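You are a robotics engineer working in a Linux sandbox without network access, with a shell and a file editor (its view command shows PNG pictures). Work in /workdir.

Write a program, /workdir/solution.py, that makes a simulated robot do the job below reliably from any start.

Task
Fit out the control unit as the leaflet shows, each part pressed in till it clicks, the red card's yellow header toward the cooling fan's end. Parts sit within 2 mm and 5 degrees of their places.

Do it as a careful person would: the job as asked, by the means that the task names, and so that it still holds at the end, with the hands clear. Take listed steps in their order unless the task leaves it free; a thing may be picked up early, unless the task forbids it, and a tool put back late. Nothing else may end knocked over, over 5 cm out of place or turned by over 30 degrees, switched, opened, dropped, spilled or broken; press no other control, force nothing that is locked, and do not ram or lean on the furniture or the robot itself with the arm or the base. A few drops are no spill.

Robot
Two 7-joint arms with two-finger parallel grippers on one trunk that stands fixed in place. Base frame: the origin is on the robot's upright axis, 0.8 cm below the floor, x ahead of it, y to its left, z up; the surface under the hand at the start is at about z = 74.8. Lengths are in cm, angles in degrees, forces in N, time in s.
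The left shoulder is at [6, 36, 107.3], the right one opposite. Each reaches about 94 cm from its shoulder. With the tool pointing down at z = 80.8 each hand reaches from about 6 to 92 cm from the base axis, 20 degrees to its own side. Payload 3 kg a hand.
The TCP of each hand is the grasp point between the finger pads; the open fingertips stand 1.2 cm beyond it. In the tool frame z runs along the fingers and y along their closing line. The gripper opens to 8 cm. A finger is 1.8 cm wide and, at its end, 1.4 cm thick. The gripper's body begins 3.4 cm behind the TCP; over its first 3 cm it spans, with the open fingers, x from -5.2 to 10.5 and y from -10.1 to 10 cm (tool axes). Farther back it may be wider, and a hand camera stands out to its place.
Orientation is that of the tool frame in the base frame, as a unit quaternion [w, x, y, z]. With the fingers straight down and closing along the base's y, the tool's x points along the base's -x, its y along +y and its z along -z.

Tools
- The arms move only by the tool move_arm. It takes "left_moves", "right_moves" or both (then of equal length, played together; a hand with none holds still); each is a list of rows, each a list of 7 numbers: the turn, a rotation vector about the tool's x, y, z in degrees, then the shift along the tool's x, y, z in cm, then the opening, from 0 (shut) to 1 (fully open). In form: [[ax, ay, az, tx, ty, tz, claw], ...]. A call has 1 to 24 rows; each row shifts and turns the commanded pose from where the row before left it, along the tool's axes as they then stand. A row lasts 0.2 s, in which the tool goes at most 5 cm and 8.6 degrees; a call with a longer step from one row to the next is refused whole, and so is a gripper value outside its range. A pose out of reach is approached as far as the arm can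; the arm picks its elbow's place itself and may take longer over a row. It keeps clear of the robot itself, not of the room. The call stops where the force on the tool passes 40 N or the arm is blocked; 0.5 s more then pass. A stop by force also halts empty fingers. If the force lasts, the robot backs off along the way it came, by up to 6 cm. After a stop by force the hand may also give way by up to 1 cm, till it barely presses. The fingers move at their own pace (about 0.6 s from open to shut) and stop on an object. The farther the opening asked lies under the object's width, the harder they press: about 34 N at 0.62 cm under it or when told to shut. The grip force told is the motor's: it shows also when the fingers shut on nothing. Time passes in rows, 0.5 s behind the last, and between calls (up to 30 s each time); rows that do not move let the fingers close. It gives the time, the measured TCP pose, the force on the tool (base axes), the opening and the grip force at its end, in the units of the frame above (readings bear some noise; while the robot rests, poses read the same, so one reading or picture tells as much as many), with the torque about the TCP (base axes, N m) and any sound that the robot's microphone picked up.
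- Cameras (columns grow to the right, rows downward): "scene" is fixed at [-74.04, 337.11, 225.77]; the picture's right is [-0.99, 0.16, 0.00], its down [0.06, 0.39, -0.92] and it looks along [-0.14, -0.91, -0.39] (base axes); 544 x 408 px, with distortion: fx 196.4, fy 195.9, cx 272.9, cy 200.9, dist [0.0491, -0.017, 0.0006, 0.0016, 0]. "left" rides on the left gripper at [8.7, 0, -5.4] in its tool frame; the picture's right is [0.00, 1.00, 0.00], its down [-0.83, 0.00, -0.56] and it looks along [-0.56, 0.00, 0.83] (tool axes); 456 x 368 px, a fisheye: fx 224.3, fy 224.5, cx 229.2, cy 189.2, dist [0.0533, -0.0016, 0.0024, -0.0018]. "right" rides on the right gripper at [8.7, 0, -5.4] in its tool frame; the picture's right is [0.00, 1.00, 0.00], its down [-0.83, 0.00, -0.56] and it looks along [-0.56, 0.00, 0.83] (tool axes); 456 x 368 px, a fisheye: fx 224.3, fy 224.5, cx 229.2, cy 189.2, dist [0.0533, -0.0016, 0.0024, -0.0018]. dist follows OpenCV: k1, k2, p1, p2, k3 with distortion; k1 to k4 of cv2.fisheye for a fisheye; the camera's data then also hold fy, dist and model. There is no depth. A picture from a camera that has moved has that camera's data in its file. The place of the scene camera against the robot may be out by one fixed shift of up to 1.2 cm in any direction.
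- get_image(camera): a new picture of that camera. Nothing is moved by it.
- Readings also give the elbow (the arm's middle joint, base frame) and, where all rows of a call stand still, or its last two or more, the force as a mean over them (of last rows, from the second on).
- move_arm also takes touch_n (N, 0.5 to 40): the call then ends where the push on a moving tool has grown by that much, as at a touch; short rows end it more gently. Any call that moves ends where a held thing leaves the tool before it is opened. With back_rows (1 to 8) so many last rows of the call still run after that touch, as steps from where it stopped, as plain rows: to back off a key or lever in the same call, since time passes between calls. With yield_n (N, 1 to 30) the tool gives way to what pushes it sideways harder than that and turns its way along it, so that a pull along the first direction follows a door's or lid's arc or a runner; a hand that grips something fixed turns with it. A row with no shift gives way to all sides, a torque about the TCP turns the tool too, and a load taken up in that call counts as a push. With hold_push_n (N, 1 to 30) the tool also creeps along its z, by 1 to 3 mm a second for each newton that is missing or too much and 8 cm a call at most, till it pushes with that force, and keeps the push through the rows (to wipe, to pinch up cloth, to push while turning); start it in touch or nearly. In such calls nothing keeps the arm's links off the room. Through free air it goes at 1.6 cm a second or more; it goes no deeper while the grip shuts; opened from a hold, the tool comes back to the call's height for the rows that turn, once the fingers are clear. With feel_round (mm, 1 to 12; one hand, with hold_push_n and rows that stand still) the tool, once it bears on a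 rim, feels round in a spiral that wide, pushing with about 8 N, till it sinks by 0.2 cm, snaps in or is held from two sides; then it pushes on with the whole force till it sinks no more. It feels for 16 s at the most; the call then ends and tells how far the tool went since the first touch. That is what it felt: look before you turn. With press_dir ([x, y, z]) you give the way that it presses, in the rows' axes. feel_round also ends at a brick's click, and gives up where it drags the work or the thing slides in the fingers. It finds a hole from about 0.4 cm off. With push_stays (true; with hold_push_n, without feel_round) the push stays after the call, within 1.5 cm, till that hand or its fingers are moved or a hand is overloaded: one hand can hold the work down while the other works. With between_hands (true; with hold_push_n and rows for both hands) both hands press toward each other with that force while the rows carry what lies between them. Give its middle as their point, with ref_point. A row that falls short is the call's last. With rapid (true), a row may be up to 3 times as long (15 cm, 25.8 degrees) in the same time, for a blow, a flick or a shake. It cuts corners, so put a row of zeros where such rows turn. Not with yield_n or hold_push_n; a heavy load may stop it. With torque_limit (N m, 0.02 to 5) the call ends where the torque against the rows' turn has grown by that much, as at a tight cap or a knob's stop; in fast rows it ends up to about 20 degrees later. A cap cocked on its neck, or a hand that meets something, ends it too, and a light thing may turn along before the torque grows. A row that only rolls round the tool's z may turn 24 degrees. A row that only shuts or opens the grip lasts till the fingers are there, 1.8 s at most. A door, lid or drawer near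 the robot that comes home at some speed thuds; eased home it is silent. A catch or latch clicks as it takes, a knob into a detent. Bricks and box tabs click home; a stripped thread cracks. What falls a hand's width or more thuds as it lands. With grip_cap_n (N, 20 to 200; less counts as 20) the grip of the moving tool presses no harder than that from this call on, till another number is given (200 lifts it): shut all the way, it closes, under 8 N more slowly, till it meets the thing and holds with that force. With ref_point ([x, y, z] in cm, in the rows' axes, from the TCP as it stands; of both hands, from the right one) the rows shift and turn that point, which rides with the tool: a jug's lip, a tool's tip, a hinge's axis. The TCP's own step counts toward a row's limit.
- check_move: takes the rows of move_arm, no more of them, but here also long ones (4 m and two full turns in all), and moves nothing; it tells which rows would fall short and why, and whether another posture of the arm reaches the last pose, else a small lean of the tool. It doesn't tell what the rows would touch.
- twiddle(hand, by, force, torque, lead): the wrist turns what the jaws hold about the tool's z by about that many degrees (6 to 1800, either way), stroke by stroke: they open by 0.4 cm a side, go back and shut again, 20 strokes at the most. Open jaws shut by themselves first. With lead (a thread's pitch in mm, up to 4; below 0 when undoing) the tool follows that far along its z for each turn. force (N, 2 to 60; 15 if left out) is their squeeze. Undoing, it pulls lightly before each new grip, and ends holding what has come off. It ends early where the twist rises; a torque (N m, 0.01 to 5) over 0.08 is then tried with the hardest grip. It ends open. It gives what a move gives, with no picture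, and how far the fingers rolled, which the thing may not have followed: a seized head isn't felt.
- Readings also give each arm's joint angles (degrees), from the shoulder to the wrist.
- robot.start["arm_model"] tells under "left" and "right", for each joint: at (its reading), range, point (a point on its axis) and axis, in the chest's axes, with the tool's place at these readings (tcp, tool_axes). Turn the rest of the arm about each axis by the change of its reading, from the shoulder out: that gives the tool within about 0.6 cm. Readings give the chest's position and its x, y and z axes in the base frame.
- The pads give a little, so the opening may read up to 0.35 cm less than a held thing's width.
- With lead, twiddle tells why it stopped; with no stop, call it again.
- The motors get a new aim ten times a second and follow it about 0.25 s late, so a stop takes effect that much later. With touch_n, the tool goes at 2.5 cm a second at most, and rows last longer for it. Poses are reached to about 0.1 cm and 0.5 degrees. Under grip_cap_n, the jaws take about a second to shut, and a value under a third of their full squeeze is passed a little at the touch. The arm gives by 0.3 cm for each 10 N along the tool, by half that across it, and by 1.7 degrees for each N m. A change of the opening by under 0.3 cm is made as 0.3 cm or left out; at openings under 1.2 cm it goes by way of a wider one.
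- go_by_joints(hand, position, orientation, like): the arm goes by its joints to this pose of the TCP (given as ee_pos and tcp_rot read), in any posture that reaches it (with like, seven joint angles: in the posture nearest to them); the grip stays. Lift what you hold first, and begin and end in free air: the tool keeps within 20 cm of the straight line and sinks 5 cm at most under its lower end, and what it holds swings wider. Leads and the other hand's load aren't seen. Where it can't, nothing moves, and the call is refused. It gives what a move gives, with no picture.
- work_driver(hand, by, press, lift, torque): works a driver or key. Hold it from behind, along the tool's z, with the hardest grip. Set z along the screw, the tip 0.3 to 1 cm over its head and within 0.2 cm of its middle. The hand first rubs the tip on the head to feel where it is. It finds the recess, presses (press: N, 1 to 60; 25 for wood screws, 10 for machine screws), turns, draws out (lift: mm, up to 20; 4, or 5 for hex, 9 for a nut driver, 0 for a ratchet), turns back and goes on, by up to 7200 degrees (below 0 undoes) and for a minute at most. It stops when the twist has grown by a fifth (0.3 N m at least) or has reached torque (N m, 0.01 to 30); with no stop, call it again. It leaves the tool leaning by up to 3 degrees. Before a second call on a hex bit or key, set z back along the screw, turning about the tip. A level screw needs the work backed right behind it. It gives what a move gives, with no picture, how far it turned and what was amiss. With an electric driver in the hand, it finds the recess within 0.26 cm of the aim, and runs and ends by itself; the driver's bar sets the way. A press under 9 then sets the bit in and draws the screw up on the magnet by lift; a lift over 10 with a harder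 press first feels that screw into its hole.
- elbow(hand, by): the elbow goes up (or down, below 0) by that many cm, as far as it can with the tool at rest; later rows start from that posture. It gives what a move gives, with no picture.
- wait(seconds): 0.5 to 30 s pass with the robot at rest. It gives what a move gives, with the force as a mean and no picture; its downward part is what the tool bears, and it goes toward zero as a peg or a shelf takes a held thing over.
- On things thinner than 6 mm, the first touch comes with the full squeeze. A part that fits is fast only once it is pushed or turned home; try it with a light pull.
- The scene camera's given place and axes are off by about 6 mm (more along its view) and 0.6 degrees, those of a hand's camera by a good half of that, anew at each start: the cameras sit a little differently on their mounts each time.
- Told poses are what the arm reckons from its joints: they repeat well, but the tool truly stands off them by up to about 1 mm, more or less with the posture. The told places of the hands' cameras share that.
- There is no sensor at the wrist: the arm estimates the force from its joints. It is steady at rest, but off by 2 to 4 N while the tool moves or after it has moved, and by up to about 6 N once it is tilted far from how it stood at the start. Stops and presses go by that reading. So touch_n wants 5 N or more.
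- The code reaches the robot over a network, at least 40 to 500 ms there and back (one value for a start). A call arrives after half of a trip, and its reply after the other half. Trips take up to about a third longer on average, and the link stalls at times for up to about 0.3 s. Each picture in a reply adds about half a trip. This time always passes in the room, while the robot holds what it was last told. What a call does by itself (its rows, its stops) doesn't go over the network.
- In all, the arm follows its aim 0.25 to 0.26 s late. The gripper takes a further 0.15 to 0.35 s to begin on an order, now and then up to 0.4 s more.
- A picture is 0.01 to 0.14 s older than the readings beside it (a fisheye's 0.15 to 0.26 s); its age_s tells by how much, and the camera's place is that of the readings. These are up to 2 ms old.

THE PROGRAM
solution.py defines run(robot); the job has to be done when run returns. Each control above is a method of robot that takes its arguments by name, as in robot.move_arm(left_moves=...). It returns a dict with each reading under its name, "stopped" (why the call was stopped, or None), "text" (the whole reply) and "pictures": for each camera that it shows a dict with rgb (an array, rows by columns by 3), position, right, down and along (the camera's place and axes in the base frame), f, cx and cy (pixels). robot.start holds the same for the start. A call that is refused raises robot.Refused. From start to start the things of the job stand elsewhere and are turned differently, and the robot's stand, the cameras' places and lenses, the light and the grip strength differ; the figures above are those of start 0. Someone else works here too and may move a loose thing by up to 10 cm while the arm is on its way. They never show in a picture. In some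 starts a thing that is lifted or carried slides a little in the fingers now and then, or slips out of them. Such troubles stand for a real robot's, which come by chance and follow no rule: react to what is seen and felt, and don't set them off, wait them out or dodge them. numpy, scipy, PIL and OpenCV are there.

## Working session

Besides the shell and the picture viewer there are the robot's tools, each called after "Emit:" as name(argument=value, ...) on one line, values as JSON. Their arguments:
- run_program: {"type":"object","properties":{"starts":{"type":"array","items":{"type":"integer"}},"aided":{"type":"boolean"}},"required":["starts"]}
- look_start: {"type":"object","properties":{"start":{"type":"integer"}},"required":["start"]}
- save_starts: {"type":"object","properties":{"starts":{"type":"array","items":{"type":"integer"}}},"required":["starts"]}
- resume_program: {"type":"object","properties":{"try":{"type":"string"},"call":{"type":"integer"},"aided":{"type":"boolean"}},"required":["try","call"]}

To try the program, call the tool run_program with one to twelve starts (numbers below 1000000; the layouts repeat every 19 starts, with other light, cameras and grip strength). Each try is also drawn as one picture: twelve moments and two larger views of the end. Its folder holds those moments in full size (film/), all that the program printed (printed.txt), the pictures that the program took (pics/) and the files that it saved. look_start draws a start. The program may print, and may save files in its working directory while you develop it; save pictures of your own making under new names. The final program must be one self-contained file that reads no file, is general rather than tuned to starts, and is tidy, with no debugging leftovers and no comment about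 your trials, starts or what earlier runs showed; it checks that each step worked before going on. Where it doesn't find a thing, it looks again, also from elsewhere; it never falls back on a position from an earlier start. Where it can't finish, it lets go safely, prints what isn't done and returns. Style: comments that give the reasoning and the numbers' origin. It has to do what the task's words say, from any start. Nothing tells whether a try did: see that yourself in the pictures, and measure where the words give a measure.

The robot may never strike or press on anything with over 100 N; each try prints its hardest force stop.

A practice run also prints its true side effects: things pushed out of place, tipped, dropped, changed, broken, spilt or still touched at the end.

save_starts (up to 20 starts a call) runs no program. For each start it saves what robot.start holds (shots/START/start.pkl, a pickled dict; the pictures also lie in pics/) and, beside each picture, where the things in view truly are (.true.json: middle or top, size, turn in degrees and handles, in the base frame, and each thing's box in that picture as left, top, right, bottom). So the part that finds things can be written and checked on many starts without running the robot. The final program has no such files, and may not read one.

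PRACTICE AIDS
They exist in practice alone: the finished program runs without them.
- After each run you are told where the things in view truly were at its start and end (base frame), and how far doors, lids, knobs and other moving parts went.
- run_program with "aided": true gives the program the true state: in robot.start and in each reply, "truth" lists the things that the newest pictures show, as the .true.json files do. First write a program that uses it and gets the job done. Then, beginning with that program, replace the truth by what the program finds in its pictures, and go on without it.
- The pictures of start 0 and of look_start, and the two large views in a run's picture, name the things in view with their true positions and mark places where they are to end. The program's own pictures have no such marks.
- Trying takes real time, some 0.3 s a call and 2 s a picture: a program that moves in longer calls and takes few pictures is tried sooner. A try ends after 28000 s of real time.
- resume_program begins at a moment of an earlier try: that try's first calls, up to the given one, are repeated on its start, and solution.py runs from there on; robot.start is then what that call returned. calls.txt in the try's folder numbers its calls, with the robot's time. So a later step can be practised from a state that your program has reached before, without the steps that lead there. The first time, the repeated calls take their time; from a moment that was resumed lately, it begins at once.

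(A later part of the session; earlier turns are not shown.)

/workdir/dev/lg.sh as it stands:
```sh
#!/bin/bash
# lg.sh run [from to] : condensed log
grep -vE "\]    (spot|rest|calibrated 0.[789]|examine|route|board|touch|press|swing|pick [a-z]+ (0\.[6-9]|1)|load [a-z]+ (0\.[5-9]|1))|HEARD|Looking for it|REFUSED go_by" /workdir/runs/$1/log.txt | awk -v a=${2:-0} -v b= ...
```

```bash
cd /workdir && cat src/60_scene.py src/20_kit.py
```

```text
# ------------------------------------------------------ what stands where

WAYPOINTS = np.array(list(itertools.product(range(30, 85, 3), range(-54, 55, 3))), float)
# How far a falling part scatters: little if it lands on a face, much if it lands on an edge, as from a hand-over.
BOUNCE, TUMBLE = 7, 10


class Scene:
    """What is known of the bench and all that is on it."""

    def __init__(self):
        self.board, self.scale = shift(0, 0, BENCH_GUESS + BOARD_HEIGHT), 1.0
        self.outline = None      # of the bench's top
        self.top = None          # the grid's cells within it
        self.clutter = Boxes()   # the leaflet and the other big things
        self.rest = Boxes()      # the card's
        self.loss = None         # for each cell, a guess at how many of 100 parts that end there are not got back
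        self.things = []
        self.fitted = []
        self.calibrated = False

    @property
    def height(self):
        return self.board[2, 3] - BOARD_HEIGHT * self.scale

    def inset(self, points):
        """How far the points lie inside the bench's outline."""
        return np.array([cv2.pointPolygonTest(self.outline, (float(p[0]), float(p[1])), True) for p in points])

    def fitted_boxes(self):
        """The fitted parts in the board's frame."""
        return sum((boxes_of(s.kind.solids, self.scale).at(seated_pose(s, self.scale)) for s in self.fitted), Boxes())

    def unit_boxes(self):
        """The control unit as it stands now."""
        return (boxes_of([CHASSIS, *SOCKETS, *CAPACITORS, *STUDS], self.scale) + self.fitted_boxes()).at(self.board)

    def coloured(self, family):
        """All known things that may show in this colour."""
        placed = ([((*CHASSIS_RIM, *SOCKETS, *CAPACITORS, *STUDS), self.board)]
                  + [(s.kind.solids, self.board @ seated_pose(s, self.scale)) for s in self.fitted]
                  + [(t.kind.solids, t.pose) for t in self.things if t.kind])
        boxes = [boxes_of([s for s in solids if s.family == family], self.scale).at(pose) for solids, pose in placed]
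        moved_rest = [t.boxes.at(t.pose) for t in self.things
                      if not t.kind and family == "white" and t.boxes.halves[0, 1] > 2]
        return sum(boxes + moved_rest, self.clutter + self.rest if family == "white" else self.clutter)

    def loose_boxes(self, but=None, parts_only=False):
        return sum((t.boxes.at(t.pose) for t in self.things if t is not but and (t.kind or not parts_only)), Boxes())

    def obstacles(self, but=None):
        return self.unit_boxes() + self.clutter + self.rest + self.loose_boxes(but)

    def hazard(self, points, scatter):
        """The loss to expect if a part falls at these points."""
        return gaussian_filter(self.loss, scatter / CELL)[cells_of(points)]

    def safest_ways(self, places):
        """For each place the hazard of carrying a part from there to the first one, and the next place on that way."""
        lengths = np.linalg.norm(places[:, None] - places, axis=2)
        a, b = np.nonzero(lengths < 14)
        legs = np.zeros_like(lengths)
        legs[a, b] = lengths[a, b] * self.hazard(np.linspace(places[a], places[b], 8), BOUNCE).mean(0) + 0.1
        return dijkstra(legs, indices=0, return_predecessors=True)

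    def map_bench(self, views):
        """Find the bench's outline, the big things that stand on it, and where a fallen part is hard to get back."""
        bench, looks = map_of(views, "bench", self.height)
        pieces = patches(bench > 0, 5)  # what stands on it may cut it in two
        self.outline = cv2.convexHull(np.float32(np.vstack([p for p in pieces if len(p) > len(pieces[0]) / 20])))
        corners = np.int32((self.outline - GRID[0, 0]) / CELL)[..., ::-1].copy()
        self.top = cv2.fillConvexPoly(np.zeros(bench.shape, np.uint8), corners, 1)
        on_board = place(inverse(self.board), grid_at(0))[..., :2]
        off_board = (abs(on_board) > np.array(CHASSIS.size[:2]) * self.scale / 2 + 1).any(-1)
        self.clutter, self.rest, points = Boxes(), Boxes(), grid_at(self.height + 2)
        # With its rest, the card would be wide enough to pass for clutter. A red spool has a misfit of 1.7 or more.
        cards = sum((t.boxes.at(t.pose) for t in self.things_in(views) if t.misfits.get(CARD, np.inf) < 1.5), Boxes())
        free = (self.top > 0) & off_board
        hidden = free & ~cards.grown(2).contain(points) & (looks > 0) & (bench == 0)
        for i, cells in enumerate(patches(hidden, 7.5)):
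            pose, size = rectangle_round(cells, self.height)
            if i == 0 and size[0] > 30:
                self.clutter += leaflet_box(cells, hidden, self.height)
            else:
                self.clutter += Boxes([pose], [(size[0] / 2, size[1] / 2, TALL)])
        self.rest = spot_rest(views, free & ~self.clutter.contain(points), cards.grown(0.3), self.height)
        cluttered = self.clutter.grown(2).contain(points)
        self.loss = np.select([(self.top == 0) | (GRID[..., 0] > 90), cluttered, ~off_board], [100.0, 25, 15], 1)

    def things_in(self, views):
        """The loose things that these pictures show whole, and from not too flat an angle."""
        def whole(blob):
            view, centre = blob.view, blob.shadow.mean(0)
            return (view.looks_down_on(centre) and self.inset([centre])[0] > -1.5
                    and view.sees(blob.shadow + 4 * blob.pixel * unit(blob.shadow - centre)).all())

        blobs = [blob for view in views for blob in find_blobs(view, self) if whole(blob)]
        return make_things(blobs, self.height, self.scale)

    def note(self, views):
        """Bring the list of loose things up to date with these pictures."""
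        blockers = self.unit_boxes() + self.clutter

        def absent(thing):
            centre = thing.pose[None, :3, 3]
            return any(v.sample(v.likeness("bench"), v.pixels(centre))[0] > 0.7 for v in views
                       if v.looks_down_on(centre[0]) and v.sees(centre, blockers)[0])

        seen = sorted(self.things_in(views), key=lambda thing: thing.misfits.get(thing.kind, np.inf))
        # Two things cannot be in one place: the newer and better fitting one stands for both.
        earlier, self.things, chassis = self.things, [], blockers[:1].grown(-0.8)
        for thing in sorted(seen + earlier, key=lambda thing: not thing.kind):
            on_bench = self.inset([thing.pose[:3, 3]])[0] > (-0.7 if thing.kind else 1)
            if on_bench and not absent(thing) and thing.boxes.at(thing.pose).gap(self.loose_boxes() + chassis) > -0.25:
                self.things.append(thing)


# ------------------------------------------------------------------- the kit
# The figures are the kit's proportions, measured in close hand camera pictures
# and given for a chassis 30 cm long. The whole kit shares one scale, which is
# measured on the board at each run.
# Board frame: origin in the middle of the circuit board's top, x toward the
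# fan's end, y toward the relays. Part frame: origin in the middle of the body,
# axes as the board's when the part is fitted.

BOARD_HEIGHT = 1.6  # the circuit board's top over the bench
# Colours that the pictures do not tell apart for certain.
FAMILY = {"orange": "warm", "red": "warm", "yellow": "warm", "brass": "warm",
          "socket": "black", "header": "green", "pale": "white"}


@dataclass(frozen=True)
class Solid:
    """An upright block or cylinder of one colour."""
    colour: str
    middle: tuple
    size: tuple
    radius: float = 0.0  # of its upright edges; half its width makes a cylinder
    bevel: float = 0.0   # the radius of all its edges

    @property
    def family(self):
        return FAMILY.get(self.colour, self.colour)

    def shrunk(self, by):
        return replace(self, size=np.maximum(np.array(self.size) - 2 * by, 0), radius=max(self.radius - by, 0))

    def vertices(self, scale):
        half = np.array(self.size) / 2
        if not self.radius:
            return scale * (CORNERS * half + self.middle)
        ring = np.array([(np.cos(a), np.sin(a), z) for a in np.arange(0.5, 20) * np.pi / 10 for z in (-1, 1)])
        return scale * (np.sign(ring) * half + self.radius * (ring - np.sign(ring)) + self.middle)


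def boxes_of(solids, scale):
    return Boxes([shift(scale * np.array(s.middle)) for s in solids], [scale / 2 * np.array(s.size) for s in solids])


@dataclass(frozen=True)
class Kind:
    name: str
    colour: str
    size: tuple
    turns: int = 2       # in so many ways round its z axis does it fit
    extras: tuple = ()   # further solids on the body
    hold: float = 1.15   # how far the fingertips may reach down from its top and still clear the socket
    ways: int = 0        # wire entries of a terminal block
    edges: tuple = (0.0, 0.12)  # the body's radius and bevel

    @property
    def solids(self):
        return (Solid(self.colour, (0, 0, 0), self.size, *self.edges),) + self.extras

    @property
    def outlined(self):
        """The solids whose outlines stand out from what lies behind them."""
        return (PLATE,) if self is CARD else self.solids


RELAY, FUSE = (2.1, 2.8, 3.6), (1.2, 2.6, 2.6)
ORANGE_RELAY = Kind("orange relay", "orange", RELAY)
BLUE_RELAY = Kind("blue relay", "blue", RELAY)
ENCODER = Kind("encoder module", "white", (1.5, 4.2, 4.0), edges=(0, 0.07))
HUB = Solid("pale", (0, 0, 0.8), (1.25, 1.25, 0.02), 0.625)
FAN = Kind("cooling fan", "black", (4.0, 4.0, 1.6), 4, (HUB,), 0.7, edges=(0.3, 0.02))
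YELLOW_FUSE = Kind("yellow fuse", "yellow", FUSE)
RED_FUSE = Kind("red fuse", "red", FUSE)
BLUE_FUSE = Kind("blue fuse", "blue", FUSE)
PIN = Solid("white", (0, 0, 1.53), (0.45, 0.45, 0.66), 0.225)
PILLAR = Kind("board pillar", "white", (1.2, 1.2, 2.4), 12, (PIN,), edges=(0.6, 0.06))
# The card's "body" is its shield can, by which it is held.
PLATE = Solid("red", (0, 0, -0.73), (11.0, 5.2, 0.26))
CARD = Kind("logic card", "white", (2.8, 2.8, 1.2), 1, (PLATE, Solid("yellow", (3.0, 0, -0.15), (0.9, 4.0, 0.9))), 0.95)
BLOCKS = {n: Kind(f"{n}-way terminal block", "green", (0.762 * n + 0.2, 1.5, 2.4), ways=n) for n in (2, 3, 4, 5)}
KINDS = (ORANGE_RELAY, BLUE_RELAY, ENCODER, FAN, YELLOW_FUSE, RED_FUSE, BLUE_FUSE, PILLAR, CARD, *BLOCKS.values())


@dataclass(frozen=True)
class Seat:
    kind: Kind
    x: float
    y: float
    floor: float  # height of the body's underside when the part is home
    entry: float  # how much higher it stands when it bears on the rim, stud or pins


STUDS = tuple(Solid("brass", (x, y, 0.35), (0.5, 0.5, 0.7)) for y in (1.5, -1.9) for x in (1, 10))
# Steps 2 to 8 of the leaflet (step 1 is the bare board). The print beside each
# socket agrees: 24 V is orange, 220 V blue; 20 A is yellow, 10 A red, 15 A blue.
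STEPS = (
    tuple(Seat(kind, x, 6.2, 0.2, 0.8) for kind, x in ((ORANGE_RELAY, -12), (BLUE_RELAY, -7.5), (ORANGE_RELAY, -3))),
    (Seat(ENCODER, 2, 6.2, 0.2, 0.8),),
    (Seat(FAN, 10, 6.0, 2.0, 0.5),),
    (Seat(YELLOW_FUSE, -12.5, 0, 0.2, 0.8), Seat(RED_FUSE, -9, 0, 0.2, 0.8), Seat(BLUE_FUSE, -5.5, 0, 0.2, 0.8)),
    tuple(Seat(PILLAR, *stud.middle[:2], 0.0, 0.7) for stud in STUDS),
    (Seat(CARD, 5.5, -0.2, 2.66, 0.7),),
    tuple(Seat(BLOCKS[n], x, -6.8, 0.2, 0.8) for n, x in ((3, -11), (5, -4), (2, 3), (4, 10))),
)
SEATS = sum(STEPS, ())


def socket_of(seat):
    """A socket is its part's outline plus a wall and some play on each side; the fan's is the heat sink."""
    wall, height = (0.37, 2.43) if seat.kind is FAN else (0.375, 0.99) if seat.kind.ways else (0.325, 0.93)
    size = (seat.kind.size[0] + 2 * wall, seat.kind.size[1] + 2 * wall, height)
    return Solid("header" if seat.kind.ways else "socket", (seat.x, seat.y, height / 2), size)


SOCKETS = tuple(socket_of(seat) for seat in SEATS if seat.kind not in (PILLAR, CARD))
CAPACITORS = tuple(Solid(colour, (5.5, y, 0.6), (0.9, 0.9, 1.2), 0.45)
                   for y in (4.6, 7.2) for colour in ("white", "black"))  # they may pass for either
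CHASSIS = Solid("circuit board", (0, 0, -BOARD_HEIGHT / 2), (30, 19, BOARD_HEIGHT))
CHASSIS_RIM = tuple(Solid("white", (side * x, side * y, -BOARD_HEIGHT / 2), (*size, BOARD_HEIGHT))
                    for side in (-1, 1) for x, y, size in ((14.75, 0, (0.5, 19)), (0, 9.25, (30, 0.5))))
CIRCUIT_BOARD = Solid("circuit board", (0, 0, -0.04), (29, 18, 0))
# What shows clearly of the board: the black sockets whole, of the green ones the bright rim, and its own edge.
LANDMARKS = (CIRCUIT_BOARD, *(replace(s, middle=(*s.middle[:2], s.size[2]), size=(*s.size[:2], 0))
                              if s.colour == "header" else s for s in SOCKETS))
# The card's rest, two rails on a strip, may stand anywhere on the bench, also half under the card.
REST = (Solid("white", (0, 0, 0.15), (8.0, 2.3, 0.3)),
        *(Solid("white", (x, 0, 0.6), (0.8, 5.7, 1.2)) for x in (-2.9, 2.9)))


def seated_pose(seat, scale):
    return shift(scale * np.array([seat.x, seat.y, seat.floor + seat.kind.size[2] / 2]))


def symmetries(kind):
    return [turn(Z * 360 * i / kind.turns) for i in range(kind.turns)]
```

```bash
cd /workdir && cat src/85_handle.py && cat dev/t113.py && cat dev/build.sh
```

```text
# ------------------------------------------------------------- handling parts

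TOUCH = 8    # N; the force reading is off by up to 4 N in motion
PRESS = 30   # N; push fits take up to 25 N


def close_on(arm, kind, scale, grasp):
    """Shut the fingers; tells whether they hold something as wide as the part. The pads give by up to 0.35 cm."""
    opening = arm.opening
    arm.grip(0)
    if span_of(kind, scale, squared(kind, grasp.pose[:3, 1]))[1] - 0.38 < arm.opening < grasp.width + 0.22:
        return True
    print("   close_on", round(arm.opening, 2), round(grasp.width, 2))  # DEV
    arm.grip(opening)
    return False


def release(arm, play=PLAY):
    arm.grip(arm.opening + 2 * play)
    thing, arm.load = arm.load, None
    return thing


def take_load(scene, arm, thing, pose):
    """Note that the arm now holds the thing that was in this pose; the pads have centred it and turned it square."""
    pose = turned_square(thing.kind, inverse(arm.pose) @ pose, Y)
    pose[1, 3] = -span_of(thing.kind, scene.scale, pose[1, :3])[0]
    arm.load = replace(thing, pose=pose)


def fit_load(scene, view):
    """See how the held part sits in the fingers; tells whether it has slid. It can only move in the pads' plane."""
    load, bare = view.arm.load, copy(view)
    bare.held = Boxes()

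    def fit(start, doubt, reaches):
        leeway = leeway_along(start[:3, :3], (doubt, 0.03, doubt), (0.3, 2, 0.3))
        pose, agreed = fit_pose([bare], load.kind.outlined, scene.scale, view.tool @ start, leeway, reaches)
        return inverse(view.tool) @ pose, agreed

    expected = load.pose
    pose, agreed = fit(expected, 0.1, (4, 3, 2))
    first = agreed  # DEV
    if agreed < 0.75:  # start anew from up to 1.2 cm away, across the camera's line of sight and along it
        sight = unit(expected[:3, 3] - CAMERA[:3, 3])
        fits = [fit(shift(across * np.cross(sight, Y) + along * sight) @ expected, 0.4, (4, 2))
                for across in np.arange(-1.2, 1.3, 0.3) for along in (-0.5, 0, 0.7)]
        # Shifted right along that line it looks much the same, so such a fit proves nothing.
        fits = [(other, share) for other, share in fits if abs(unit((other - expected)[:3, 3]) @ sight) < 0.93]
        other, better = max(fits, key=lambda result: result[1], default=(pose, 0))
        if better > max(agreed + 0.2, 0.55):
            pose, agreed = other, better
    if agreed > 0.4:
        load.pose = pose
    print("   load", view.arm.side, round(first, 2), round(agreed, 2), np.round(pose[:3, 3] - expected[:3, 3], 2), np.round(difference(np.eye(4), pose @ inverse(expected))[3:], 1))  # DEV
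    return distance(expected, load.pose)[0] > 0.25


def pick(body, hold, thing):
    """Take a part up, after a last look at it from right above."""
    scene, arm, grasp, name = body.scene, hold.arm, hold.grasp, thing.kind.name
    body.travel(arm, body.stand_off(grasp.hand(), hold.tool), opening=grasp.width + 2 * hold.play)
    view = arm.look()
    thing.pose, agreed = refit(scene, thing, [view] + thing.views * (thing.kind is CARD), (5, 3, 2))
    print("   pick", arm.side, round(agreed, 2), np.round(difference(hold.part, thing.pose), 2), round(hold.cost, 1))  # DEV
    if agreed < 0.35 or (distance(hold.part, thing.pose) > (0.7, 10)).any():
        raise Trouble(f"the {name} is no longer where it was")
    goal = thing.pose @ grasp.pose
    above = body.stand_off(grasp.hand(), goal)
    arm.move(above)
    # Short rows at the end, where the fingertips come near the bench.
    way = [shift(short * unit((above - goal)[:3, 3])) @ goal for short in (0.45, 0.3, 0.15, 0)]
    touched = not arm.trace(way, step=0.5, touch_n=TOUCH) and distance(arm.pose, goal)[0] > 0.5
    if touched:
        arm.kinematics.missed.append(goal)
    if touched or not close_on(arm, thing.kind, scene.scale, grasp):
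        arm.move(above, step=2.5)
        raise Trouble(f"the hand met something beside the {name}" if touched else f"the fingers missed the {name}")
    scene.things.remove(thing)
    take_load(scene, arm, thing, thing.pose)
    body.rise(arm)
    fit_load(scene, arm.look())


def hand_over(body, route):
    """Pass the part to the other hand."""
    giver, taker, grasp = route.first.arm, route.last.arm, route.last.grasp
    kind = giver.load.kind
    offer = route.meeting @ route.first.grasp.pose
    body.carry_flat(giver, offer, route.first.tool)
    body.travel(giver, offer)
    goal = giver.pose @ giver.load.pose @ grasp.pose
    body.travel(taker, goal @ shift(0, 0, -RUN_UP), meeting=True, opening=grasp.width + 2 * PLAY)
    taken = (taker.move(goal @ shift(0, 0, -3), step=3) and taker.move(goal, step=0.5, touch_n=TOUCH)
             and close_on(taker, kind, body.scene.scale, grasp))
    if taken:
        part = giver.pose @ giver.load.pose
        take_load(body.scene, taker, release(giver), part)
    leaver = giver if taken else taker
    leaver.move(leaver.pose @ shift(0, 0, -RUN_UP), step=3)
    body.park(leaver)
    if not taken:
        raise Trouble(f"the {taker.side} hand could not take the {kind.name} over")
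    body.carry_flat(taker, taker.pose, route.last.tool)


def put_down(body, hold):
    """Set the part down on a free spot, after a look that it is still free."""
    scene, arm = body.scene, hold.arm
    body.travel(arm, body.hover(arm.boxes(), hold.tool))
    view = arm.look()
    if fit_load(scene, view):
        return
    reach = max(arm.load.kind.outlined[0].size) / 2 + 1.5
    spot = shift(*hold.part[:2, 3], scene.height)
    points = place(spot, [(*(r * bearing), 0) for bearing in BEARINGS for r in (reach / 3, 2 * reach / 3, reach)])
    bare = view.sample(view.likeness("bench"), view.pixels(points))[view.sees(points, view.held.grown(1.0))]
    if (bare < 0.2).sum() > 6:
        scene.things.append(Thing(None, spot, Boxes([np.eye(4)], [(reach, reach, 6)]), {}))
        return
    if arm.move(raised(hold.tool, 1.0), step=0.5, touch_n=TOUCH):
        arm.move(raised(arm.pose, scene.height - arm.boxes().at(arm.pose).lowest() - 0.6), step=0.12, touch_n=5)
    pose = arm.pose @ arm.load.pose
    scene.things.append(replace(release(arm, hold.play), pose=pose))
    body.rise(arm)


def sight_board(scene, view):
    """The board's pose as this picture shows it. What is off in this arm's posture is off alike for its tool."""
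    leeway = leeway_along(np.eye(3), (0.5, 0.5, 0.1), (0, 0, 1))
    fitted = scene.fitted_boxes().at(scene.board)
    board, agreed = fit_pose([view], LANDMARKS, scene.scale, scene.board, leeway, (5, 3, 2), fitted)
    print("   board", round(agreed, 2), np.round(difference(scene.board, board), 2))  # DEV
    if agreed < 0.5:
        raise Trouble("the board is no longer where it was")
    scene.board = raised(board, scene.board[2, 3] - board[2, 3])
    return board


def press_in(arm, home, entry):
    """Lower the part to its seat, feel for the way in if it bears on the rim, and press; tells whether it clicked."""
    def height():
        return arm.pose[2, 3] - home[2, 3]

    def clicked():
        return arm.link.clicks > clicks

    def has_entered():  # even after a click it is pressed, as a catch may take a millimetre short of home
        return clicked() or height() < 0.55 * entry or "sank" in (arm.link.reply["stopped"] or "")

    def press():  # the arm gives by 0.3 cm for each 10 N, so in such short rows the late stop adds only some 5 N
        arm.move(raised(arm.pose, -2.3), step=0.1, touch_n=PRESS)
        print("   press {}", round(height(), 2), arm.link.clicks - clicks, np.round(difference(home, arm.pose)[:2], 2), (arm.link.reply["stopped"] or "")[:18])  # DEV

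    clicks = arm.link.clicks
    if not arm.move(raised(home, entry + 0.7), step=0.5, touch_n=TOUCH):
        return False
    arm.move(raised(home, -0.5), step=0.15, touch_n=6)
    print("   touch", round(height(), 2), arm.link.clicks - clicks, np.round(difference(home, arm.pose), 2))  # DEV
    if has_entered():
        press()
    if not clicked() and height() < entry + 0.4:
        # The whole force is kept for a straight push, where nothing can wedge.
        arm.stay(4, hold_push_n=PRESS / 2, feel_round=4, press_dir=(-arm.pose[2, :3]).tolist())
        print("   press {'feel_round': 4}", round(height(), 2), arm.link.clicks - clicks, np.round(difference(home, arm.pose)[:2], 2))  # DEV
        if has_entered():
            press()
    return clicked()


def insert(body, hold, seat):
    """Line the part up with its seat by sight and press it in, unless it has slid so that the plan is void."""
    scene, arm = body.scene, hold.arm
    on_board = inverse(scene.board) @ hold.part
    body.travel(arm, body.hover(arm.boxes(), hold.tool))
    for _ in range(2):
        view = arm.look()
        if fit_load(scene, view):
            return
        home = sight_board(scene, view) @ on_board @ inverse(arm.load.pose)
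        arm.move(body.hover(arm.boxes(), home))
        if press_in(arm, home, scene.scale * seat.entry):
            release(arm, hold.play)
            scene.fitted.append(seat)
            body.rise(arm)
            return
        body.rise(arm)
    raise Trouble(f"the {seat.kind.name} did not click in")


exec(open('/workdir/dev/pics.py').read().split("if __name__")[0])
views=list(dev_views(sys.argv[1],[int(x) for x in sys.argv[2:]])); scene=views[0].scene
strip=scene.rest.poses[0]; s=scene.scale
solids=[replace(x,colour='pale') for x in PILLAR.solids]
blk=scene.rest.grown(-0.2)
t=time.time()
poses=[strip@shift(s*np.array([x,y,0.75]))@turn(Z*yaw)@turn(-Y*90) for x,y,yaw in itertools.product(np.arange(-1.8,1.9,.45),np.arange(-1.2,1.3,.4),range(0,180,20))]
sc=np.array([agreement([find_edges(v,solids[:1],p,s,2,blk) for v in views],p,s) for p in poses]); print(time.time()-t)
for i in np.argsort(-sc)[:10]:
    out=[]
    for p in (poses[i],poses[i]@turn(X*180)):
        q,a=fit_pose(views,solids,s,p,leeway_along(p[:3,:3],(.4,.4,.1),(0,0,12)),(3,2),blk); out.append((round(a,2),np.round(q[:3,3],1).tolist(),round(np.degrees(np.arctan2(q[1,2],q[0,2])))))
    print(round(sc[i],2),out)
#!/bin/bash
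cd /workdir
if [ "$1" = final ]; then cat src/*.py | grep -v '# DEV' | sed -e :a -e '/^\n*$/{$d;N;ba' -e '}' > solution.py
elif [ "$1" = drop ]; then (cat src/*.py; echo "DROP=$2"; cat dev/drop.py dev/rec.py) > solution.py
elif [ "$1" = seat ]; then (cat src/*.py; echo "TIMES=$2"; cat dev/drop2.py dev/rec.py) > solution.py
elif [ "$1" = flip ]; then (cat src/*.py; echo "$2"; cat dev/flip.py dev/rec.py) > solution.py
else cat src/*.py dev/rec.py > solution.py; fi
python3 -m pyflakes solution.py 2>/dev/null; python3 -c "import ast;ast.parse(open('/workdir/solution.py').read())"; wc -l solution.py
```

```bash
cd /workdir && cat src/40_view.py src/45_edges.py && cat dev/state.py
```

```text
# ------------------------------------------------------------------ pictures

# Weights of red, green and blue for the board's own edges: black sockets and bright green
# ones against the dark green board, and that against its pale chassis.
BOARD_CONTRASTS = {"socket": (2, -4, 0), "header": (0, 3, 0), "circuit board": (-1.5, 0, 0)}
WHITE_WARMTH = 0.3  # against the bench, which is bluish


def told_pose(picture):
    return frame(picture["right"], picture["along"], picture["position"])


class View:
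    """A hand camera's picture with its fisheye model."""

    def __init__(self, picture, arm):
        self.arm, self.joints, self.opening = arm, arm.joints, arm.opening
        self.rgb = np.asarray(picture["rgb"], np.float32)
        self.told = told_pose(picture)
        self.pose = self.true_pose(arm.mount, arm.offsets)
        self.tool = self.true_pose(np.zeros(6), arm.offsets) @ inverse(arm.told_mount)
        self.focal = np.array([picture["f"], picture["fy"]])
        self.centre = np.array([picture["cx"], picture["cy"]])
        self.lens = np.r_[1, picture["dist"]][::-1]
        self.held = arm.load.boxes.grown(0.3).at(self.tool @ arm.load.pose) if arm.load else Boxes()
        self.known = {}

    def true_pose(self, mount, offsets):
        return self.arm.kinematics.correction(self.joints, offsets) @ self.told @ nudge(mount)

    @property
    def eye(self):
        return self.pose[:3, 3]

    def pixels(self, points, pose=None):
        pose = self.pose if pose is None else pose
        q = (points - pose[:3, 3]) @ pose[:3, :3]
        r = np.hypot(q[..., 0], q[..., 1]) + 1e-9
        angle = np.arctan2(r, q[..., 2])
        return q[..., :2] * (angle * np.polyval(self.lens, angle ** 2) / r)[..., None] * self.focal + self.centre

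    def on_level(self, pixels, height):
        """The points at this height that the pixels show."""
        m = (pixels - self.centre) / self.focal
        r = np.linalg.norm(m, axis=-1, keepdims=True) + 1e-9
        angle = r
        for _ in range(6):
            angle = r / np.polyval(self.lens, angle ** 2)
        rays = np.concatenate([m / r * np.sin(angle), np.cos(angle)], -1) @ self.pose[:3, :3].T
        return self.eye + rays * (height - self.eye[2]) / np.minimum(rays[..., 2:], -0.02)

    def framed(self, pixels, margin=5):
        """Which pixels lie in the picture and in the lens's circle, whose radius is about 1.1 focal lengths."""
        inside = (pixels >= margin) & (pixels < np.array(self.rgb.shape[1::-1]) - margin)
        return inside.all(-1) & (np.linalg.norm(pixels - self.centre, axis=-1) < 1.08 * self.focal[0] - margin)

    def sees(self, points, blockers=Boxes()):
        """Which points are in the picture and not behind the hand, its load or the blockers."""
        front = hand_boxes(self.opening)[:8].grown(0.12).at(self.tool)  # the rest of the hand lies behind the camera
        return self.framed(self.pixels(points)) & ~(front + self.held + blockers).hide(self.eye, points)

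    def looks_down_on(self, point):
        return unit(self.eye - point)[2] > 0.62  # 52 degrees off the vertical

    def sample(self, image, pixels):
        grid = pixels.astype(np.float32).reshape(len(pixels), -1, 2)
        values = cv2.remap(image, grid[..., 0], grid[..., 1], cv2.INTER_LINEAR, borderMode=cv2.BORDER_REPLICATE)
        return values.reshape(pixels.shape[:-1] + image.shape[2:])

    @cached_property
    def tints(self):
        """Brightness, warmth (red over blue) and greenness, relative to the bench near by.

        The bench is the one large thing of even colour, so this takes out the camera's cast and the light.
        """
        def split(relative):
            light = relative.mean(2)
            red, green, blue = np.moveaxis(relative / (light[..., None] + 0.08), 2, 0)
            return light, red - blue, green - (red + blue) / 2

        smooth = cv2.GaussianBlur(self.rgb, (0, 0), 0.7)
        small = cv2.resize(smooth, None, fx=0.25, fy=0.25, interpolation=cv2.INTER_AREA)
        light, warmth, greenness = split(small / self.arm.palette)
        weight = ((abs(warmth) < 0.11) & (abs(greenness) < 0.06) & (light > 0.6) & (light < 1.6)).astype(np.float32)
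        bench = ((cv2.GaussianBlur(small * weight[..., None], (0, 0), 4) + 0.01 * self.arm.palette)
                 / (cv2.GaussianBlur(weight, (0, 0), 4)[..., None] + 0.01))
        light, warmth, greenness = split(smooth / cv2.resize(bench, self.rgb.shape[1::-1]))
        overexposed = np.clip((smooth[..., 0] - 235) / 12, 0, 1)  # which robs white of its warmth
        return light, warmth + overexposed * np.maximum(WHITE_WARMTH - warmth, 0), greenness

    def likeness(self, colour):
        """A picture that is higher by about 1 on things of this colour than on what lies round them."""
        if colour not in self.known:
            self.known[colour] = self.work_out(colour).astype(np.float32)
        return self.known[colour]

    def work_out(self, colour):
        if colour in BOARD_CONTRASTS:
            return self.rgb / self.arm.palette @ BOARD_CONTRASTS[colour]
        if colour in ("pale", "dark"):
            return np.log(self.rgb.mean(2) + 15) * (1 if colour == "pale" else -1)
        light, warmth, greenness = self.tints
        if colour == "bench":
            return 1 - np.maximum(np.hypot(warmth / 0.25, greenness / 0.16), abs(np.log(light + 0.01)) / 1.3)
        if colour == "white":
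            cream = np.clip(warmth, -0.1, WHITE_WARMTH) - np.maximum(warmth - 1.5 * WHITE_WARMTH, 0)
            shade = 0.6 * np.clip(light - 1, 0, 0.4) + 2 * np.minimum(light - 0.55, 0)
            return np.maximum(3.2 * cream + shade - 2 * np.maximum(abs(greenness) - 0.05, 0), -0.3)
        if colour == "black":
            tinge = np.maximum(np.hypot(warmth - 0.13, 2 * greenness) - 0.25, 0)
            return np.clip((0.77 - light) / 0.4 - 5 * tinge, 0, 1.1)
        greenness = greenness - 0.42 * np.maximum(warmth - 0.3, 0)  # yellow has some, too
        if colour == "bright green":  # a terminal block's lit face has 1.5 to 2 times the circuit board's excess
            excess = np.sqrt(np.maximum(greenness, 0)) * (light + 0.08)
            return (excess / np.median(np.r_[excess[greenness > 0.12], [0.27] * 2000]) - 1) / 0.7
        if colour == "green":
            return np.clip(greenness / 0.42, -0.3, 1.1)
        return np.clip(warmth / (-0.5 if colour == "blue" else 1.1), -0.2, 1.1)


# -------------------------------------------------- fitting outlines to edges

@dataclass
class Edges:
    """Points of a model's outline (its frame, scale 1), and the picture's edges found for them."""
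    view: View
    points: np.ndarray
    pixels: np.ndarray
    normals: np.ndarray
    sought: int

    def misses(self, pose, scale, camera=None):
        return ((self.view.pixels(place(pose, scale * self.points), camera) - self.pixels) * self.normals).sum(1)


def outline(view, solid, pose, scale):
    """Points about 3 pixels apart on a solid's outline as the camera sees it, with steps outward and along it."""
    eye = place(inverse(pose), view.eye) / scale
    vertices = solid.shrunk(solid.bevel).vertices(1.0)
    rays = (vertices - eye) @ frame(Z + 0.3 * X, solid.middle - eye)[:3, :3]
    ring = vertices[cv2.convexHull(np.float32(rays[:, :2] / np.maximum(rays[:, 2:], 0.1)), returnPoints=False)[:, 0]]
    spacing = 3 * np.linalg.norm(rays, axis=1).mean() / view.focal[0]
    points, steps = [], []
    for a, b in zip(ring, np.roll(ring, -1, 0)):
        length = np.linalg.norm(b - a)
        count = int(np.clip(length / spacing, 1, 30))
        keep_off = min(0.08 / (length + 1e-6), 0.5)  # blur rounds the corners
        outward = unit(np.cross(b - a, a - eye))
        along = keep_off + (1 - 2 * keep_off) * (np.arange(count)[:, None] + 0.5) / count
        points.append(a + (b - a) * along + solid.bevel * outward)
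        steps.append(np.tile([0.02 * outward, 0.02 * unit(b - a)], (count, 1, 1)))
    return np.vstack(points), *np.vstack(steps).transpose(1, 0, 2)


def visible_outlines(view, solids, pose, scale, blockers):
    """For each solid: its colour, its outline's visible points, their pixels and the outward normals there."""
    own = boxes_of(solids, scale).at(pose)
    for i, solid in enumerate(solids):
        points, outward, along = outline(view, solid, pose, scale)
        world = place(pose, scale * np.array([points, points + along, points - outward]))
        # The model's other solids hide a point if they are well in front of it, or behind it in the same colour.
        others, rays = np.arange(len(solids)) != i, unit(world[0] - view.eye)
        alike = others & [s.colour == solid.colour for s in solids]
        seen = (view.sees(world[0], blockers) & ~own[others].hide(view.eye, world[0] - 0.3 * rays)
                & ~own[alike].grown(-0.05).hide(view.eye, world[0] + 2 * rays))
        seen &= rays[:, 2] < -0.25  # flatter rays pass over the bench, and the room is full of other edges
        if seen.any():
            pixels, along, inside = view.pixels(world[:, seen])
            normals = unit(along - pixels)[:, ::-1] * (1, -1)
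            yield solid.colour, points[seen], pixels, normals * np.sign(((pixels - inside) * normals).sum(1))[:, None]


def find_edges(view, solids, pose, scale, reach, blockers):
    """Look across the outline, so many pixels to each side, for where the solid's colour ends."""
    offsets = np.arange(-reach - 2, reach + 2.1, 0.5)
    found, sought = [(np.zeros((0, 3)), np.zeros((0, 2)), np.zeros((0, 2)))], 0
    for colour, points, pixels, normals in visible_outlines(view, solids, pose, scale, blockers):
        across = pixels[:, None] + offsets[:, None] * normals[:, None]
        beside = normals[:, None, ::-1] * (1, -1)
        likeness = view.likeness(colour)
        if colour == "green":  # against the circuit board only its brightness tells
            likeness = 0.4 * likeness + 0.6 * view.likeness("bright green")
        profile, colours = (np.mean([view.sample(image, across + k * beside) for k in (-1, 0, 1)], 0)
                            for image in (likeness, view.rgb))
        fall = -2 * gaussian_filter1d(profile, 1.3, axis=1, order=1)  # per pixel
        left, middle, right = fall[:, :-2], fall[:, 1:-1], fall[:, 2:]
        peaks = middle * (middle >= left) * (middle > right) * (abs(offsets[1:-1]) <= reach)
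        rows, best = np.arange(len(points)), (peaks * np.exp(-0.5 * (offsets[1:-1] / (1.2 * reach)) ** 2)).argmax(1)
        offset = offsets[1 + best]
        # A part's likeness is not linear in the colours, which shifts its edges; the colours tell just where they lie.
        change = gaussian_filter1d(profile[..., None] if colour in BOARD_CONTRASTS else colours, 1.0, axis=1, order=1)
        for _ in range(3):
            near = np.exp(-0.5 * ((offsets - offset[:, None]) / 1.3) ** 2)
            step = np.einsum("nm,nmc->nc", near, change)
            weights = near * np.maximum(np.einsum("nmc,nc->nm", change, step), 0) ** 2 + 1e-9 * near
            offset = weights @ offsets / weights.sum(1)
        strong = peaks[rows, best] > 0.05  # a full step, blurred over 3 pixels, gives 0.3
        found.append((points[strong], (pixels + offset[:, None] * normals)[strong], normals[strong]))
        sought += len(points)
    return Edges(view, *map(np.vstack, zip(*found)), sought)


def agreement(edges, pose, scale):
    """The share of the visible outline that has an edge within a pixel."""
    return sum((abs(e.misses(pose, scale)) < 1).sum() for e in edges) / max(sum(e.sought for e in edges), 20)


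def softened(misses, width):
    """Misses that count less and less beyond this width (Cauchy's loss), as they are likely to be other edges."""
    return np.sign(misses) * width * np.sqrt(np.log1p((misses / width) ** 2))


def fit_pose(views, solids, scale, pose, leeway, reaches, blockers=Boxes()):
    """Move a model till its outline lies on the pictures' edges; gives the pose and the agreement.

    The leeway holds directions of shift and turn in the model's frame, each as long as it is uncertain.
    """
    start, x = pose, np.zeros(len(leeway))
    for reach in reaches:
        edges = [find_edges(view, solids, pose, scale, reach, blockers) for view in views]

        def misses(x):
            off = np.concatenate([e.misses(start @ nudge(x @ leeway), scale) for e in edges])
            # The 15 or so points along an edge are off together, by about 0.3 pixels.
            return np.r_[softened(off, reach / 3), 0.3 * np.sqrt(15) * x]

        x = least_squares(misses, x, max_nfev=12).x
        pose = start @ nudge(x @ leeway)
    return pose, agreement(edges, pose, scale)


def nearest_views(views, point):
    """All but the three pictures from farthest away, which show a thing at this point too small and aslant."""
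    return sorted(views, key=lambda view: np.linalg.norm(view.eye - point))[:-3]


def calibrate(views, pose, scale, reaches):
    """Fit the board's pose and scale, the cameras' mounts and the joints' offsets to pictures of the board.

    Gives the pose, the scale and the worst picture's agreement, which is low if the board was moved meanwhile.
    """
    arms = list(dict.fromkeys(view.arm for view in views))
    # From the data sheet: so far is a mount off, and so far the joints, if the tool is off by 1 mm.
    doubt = np.r_[0.25, 0.25, 0.5, 0.4, 0.4, 0.4, [0.07] * 7]
    for reach in reaches:
        edges = [find_edges(view, LANDMARKS, pose, scale, reach, Boxes()) for view in nearest_views(views, pose[:3, 3])]

        def unpack(x):
            flaws = {arm: np.split(own, [6]) for arm, own in zip(arms, np.split(x[5:], 2))}
            return pose @ nudge([*x[:3], 0, 0, x[3]]), x[4], flaws

        def misses(x):
            board, size, flaws = unpack(x)
            # The doubts go in as many small misses, which the robust loss does not discount.
            return np.concatenate([e.misses(board, size, e.view.true_pose(*flaws[e.view.arm])) for e in edges]
                                  + [x[5:] / np.tile(doubt, 2) / 4] * 40)

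        x = np.concatenate([[0, 0, 0, 0, scale], *(np.r_[arm.mount, arm.offsets] for arm in arms)])
        fit = least_squares(misses, x, loss="cauchy", f_scale=reach / 3, x_scale="jac", max_nfev=10)
        pose, scale, flaws = unpack(fit.x)
        for view in views:
            view.arm.mount, view.arm.offsets = flaws[view.arm]
            view.pose = view.true_pose(*flaws[view.arm])
    return pose, scale, min((agreement([e], pose, scale) for e in edges if e.sought > 50), default=0)


def leeway_along(axes, shifts, turns):
    """A leeway of so many cm along and degrees about the rows of axes; zeros are left out."""
    amounts = np.r_[shifts, turns]
    return (np.diag(amounts) @ np.kron(np.eye(2), axes))[amounts > 0]


exec(open('/workdir/dev/pics.py').read().split("if __name__")[0])
def state_at(run,idx):
    """Body+scene at the last get_image <= idx"""
    rs=records(run); start=next(rs)[2]; last=None; reply=start
    for i,(n,k,r) in enumerate(rs,1):
        if i>idx: break
        if isinstance(r,str): continue
        if n=='get_image': last=i
        else: reply=r
    v=list(dev_views(run,[last]))[0]
    body=Body(FakeRobot(start),v.scene); body.link.reply=reply
    for a in body.arms:
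        a.claw=a.opening/8
        if a.side==v.arm.side: a.load=v.arm.load; a.mount=v.arm.mount; a.palette=v.arm.palette; arm=a
    return body,arm,v
```

```bash
cd /workdir && cat dev/zoomat.py | head -30; cat dev/pics.py; python3 dev/zoomat.py 039_start231 57.9 -16.6 74.1 6 415 418 421 426; dev/lg.sh 039_start231 | sed -n 1,200p | grep -n -i -E "look|locate|is in|Not" | head -60
```

```text
exec(open('/workdir/dev/pics.py').read().split("if __name__")[0])
# zoomat.py run x y z r idx...
p=np.array([float(x) for x in sys.argv[2:5]]); r=int(sys.argv[5]); ims=[]
for v in dev_views(sys.argv[1],[int(x) for x in sys.argv[6:]]):
    im=np.ascontiguousarray(crop(v,v.rgb,p,r,240/2/r)[::-1,::-1]); cv2.putText(im,str(v.index),(4,18),0,.6,(255,255,255),2); ims.append(im)
sheet(ims,min(len(ims),5),flip=False)
exec(open('/workdir/dev/off.py').read())
# pics.py run ncols scale idx... : pictures with the board and load models drawn on
def dev_views(run,want=None):
    rs=records(run); start=next(rs)[2]; link=Link(FakeRobot(start))
    for i,(n,k,r) in enumerate(rs,1):
        if isinstance(r,str): continue
        if n!='get_image': link.reply=r; continue
        if want is not None and i>max(want): return
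        if want is not None and i not in want: continue
        cur=link.reply; link.reply=start; a=Arm(link,k['camera']); link.reply=cur
        d=r.get('dev'); sc=Scene()
        if d:
            a.mount,a.palette=d['mount'],d['palette']; a.offsets=d.get('offsets',a.offsets); sc.board,sc.scale=d['board'],d['scale']; sc.fitted=[SEATS[j] for j in d['fitted']]
            if d.get('outline') is not None:
                sc.outline=d['outline']; sc.clutter=Boxes(*d['clutter']); sc.rest=Boxes(*d['rest']) if 'rest' in d else Boxes(); sc.loss=np.ones(GRID.shape[:2])
                sc.top=cv2.fillConvexPoly(np.zeros(GRID.shape[:2],np.uint8),np.int32((sc.outline-GRID[0,0])/CELL)[...,::-1].copy(),1)
            if d['load']: kd=KINDS[d['load'][0]]; a.load=Thing(kd,d['load'][1],boxes_of(kd.solids,sc.scale),{})
            sc.things=[Thing(None if t[0] is None else KINDS[t[0]],t[1],Boxes([np.eye(4)],t[2]) if t[0] is None else boxes_of(KINDS[t[0]].solids,sc.scale),{}) for t in d['things']]
        v=View(r['pictures'][k['camera']],a); v.index=i; v.truth=r.get('truth',[]); v.scene=sc
        yield v
def overlay(v,sc=1,dots=True):
    im=cv2.resize(np.clip(v.rgb,0,255).astype(np.uint8),None,fx=sc,fy=sc,interpolation=cv2.INTER_CUBIC); s=v.scene; b=copy(v); b.held=Boxes()
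    def draw(view,solids,pose,col):
        for _,_,px,_ in visible_outlines(view,solids,pose,s.scale,Boxes()):
            for p in px: cv2.circle(im,tuple(np.round((p+.5)*sc-.5).astype(int).tolist()),0 if sc<2 else 1,col,-1)
    if dots and v.arm.palette is not None:
        draw(v,LANDMARKS,s.board,(255,255,0))
        if v.arm.load: draw(b,v.arm.load.kind.outlined,v.tool@v.arm.load.pose,(255,0,255))
        for t in s.things:
            if t.kind: draw(v,t.kind.outlined,t.pose,(0,255,255))
    im=np.ascontiguousarray(im[::-1,::-1]); cv2.putText(im,str(v.index),(4,18),0,.6,(255,255,255),2)
    return im
if __name__=='__main__' and len(sys.argv)>4:
    sheet([overlay(v,float(sys.argv[3])) for v in dev_views(sys.argv[1],[int(x) for x in sys.argv[4:]])],int(sys.argv[2]),flip=False)
1:ok|ok|ok|ok|ok|ok|ok|[342] SLIP|ok|[409] SLIP|[426] locate pillar [40. -15. 73.3] 0.08|[444] locate pillar [40. -15. 73.3] 0.02|ok|ok|ok|[596] pick right 0.28 [0. 0.1 0.14 -3.03 0. -0. ] 3.1|[596] the pillar is no longer where it was.|[629] pick right 0.14 [0. 0.16 0.01 2.84 0. 0. ] 2.7|[629] the pillar is no longer where it was.|[702] locate pillar [48.9 -57.2 79.7] 0.0|[702] no pillar is in sight.|[730] no hand can get at the pillar.|[757] no hand can get at the pillar.|[784] no hand can get at the pillar.|[840] locate pillar [60.7 2.2 75.7] 0.42|[857] locate pillar [65.1 19.8 74.9] 0.32|[872] no pillar is in sight.|[933] locate pillar [68.2 12.3 75.3] 0.32|[950] locate pillar [66.2 8.7 76.9] 0.22|[973] no pillar is in sight.|[1031] locate pillar [59.8 12.2 75.3] 0.32|[1050] locate pillar [63.8 12.2 75.3] 0.22|[1065] no pillar is in sight.|[1121] locate pillar [59.9 25.8 76.1] 0.19|[1136] locate pillar [65.1 3.8 77.3] 0.15|[1153] no pillar is in sight.|ok|ok|ok|ok|[1307] Not fitted: pillar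, logic card|[1307] cpu 291 time 3131.9|
```

View /workdir/view/a.png

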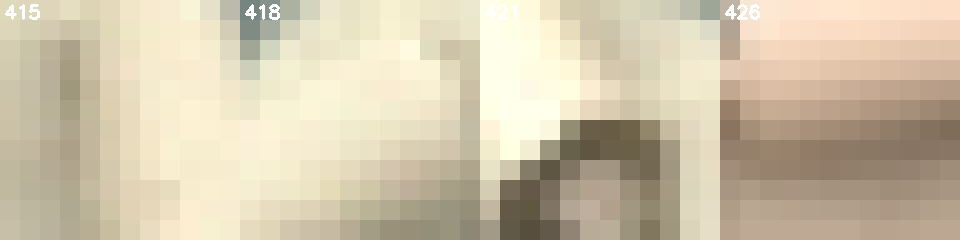

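```bash
cd /workdir && python3 dev/zoomat.py 039_start231 57.9 -16.6 74.1 48 415 418 421 426
```

```text
(no output)
```

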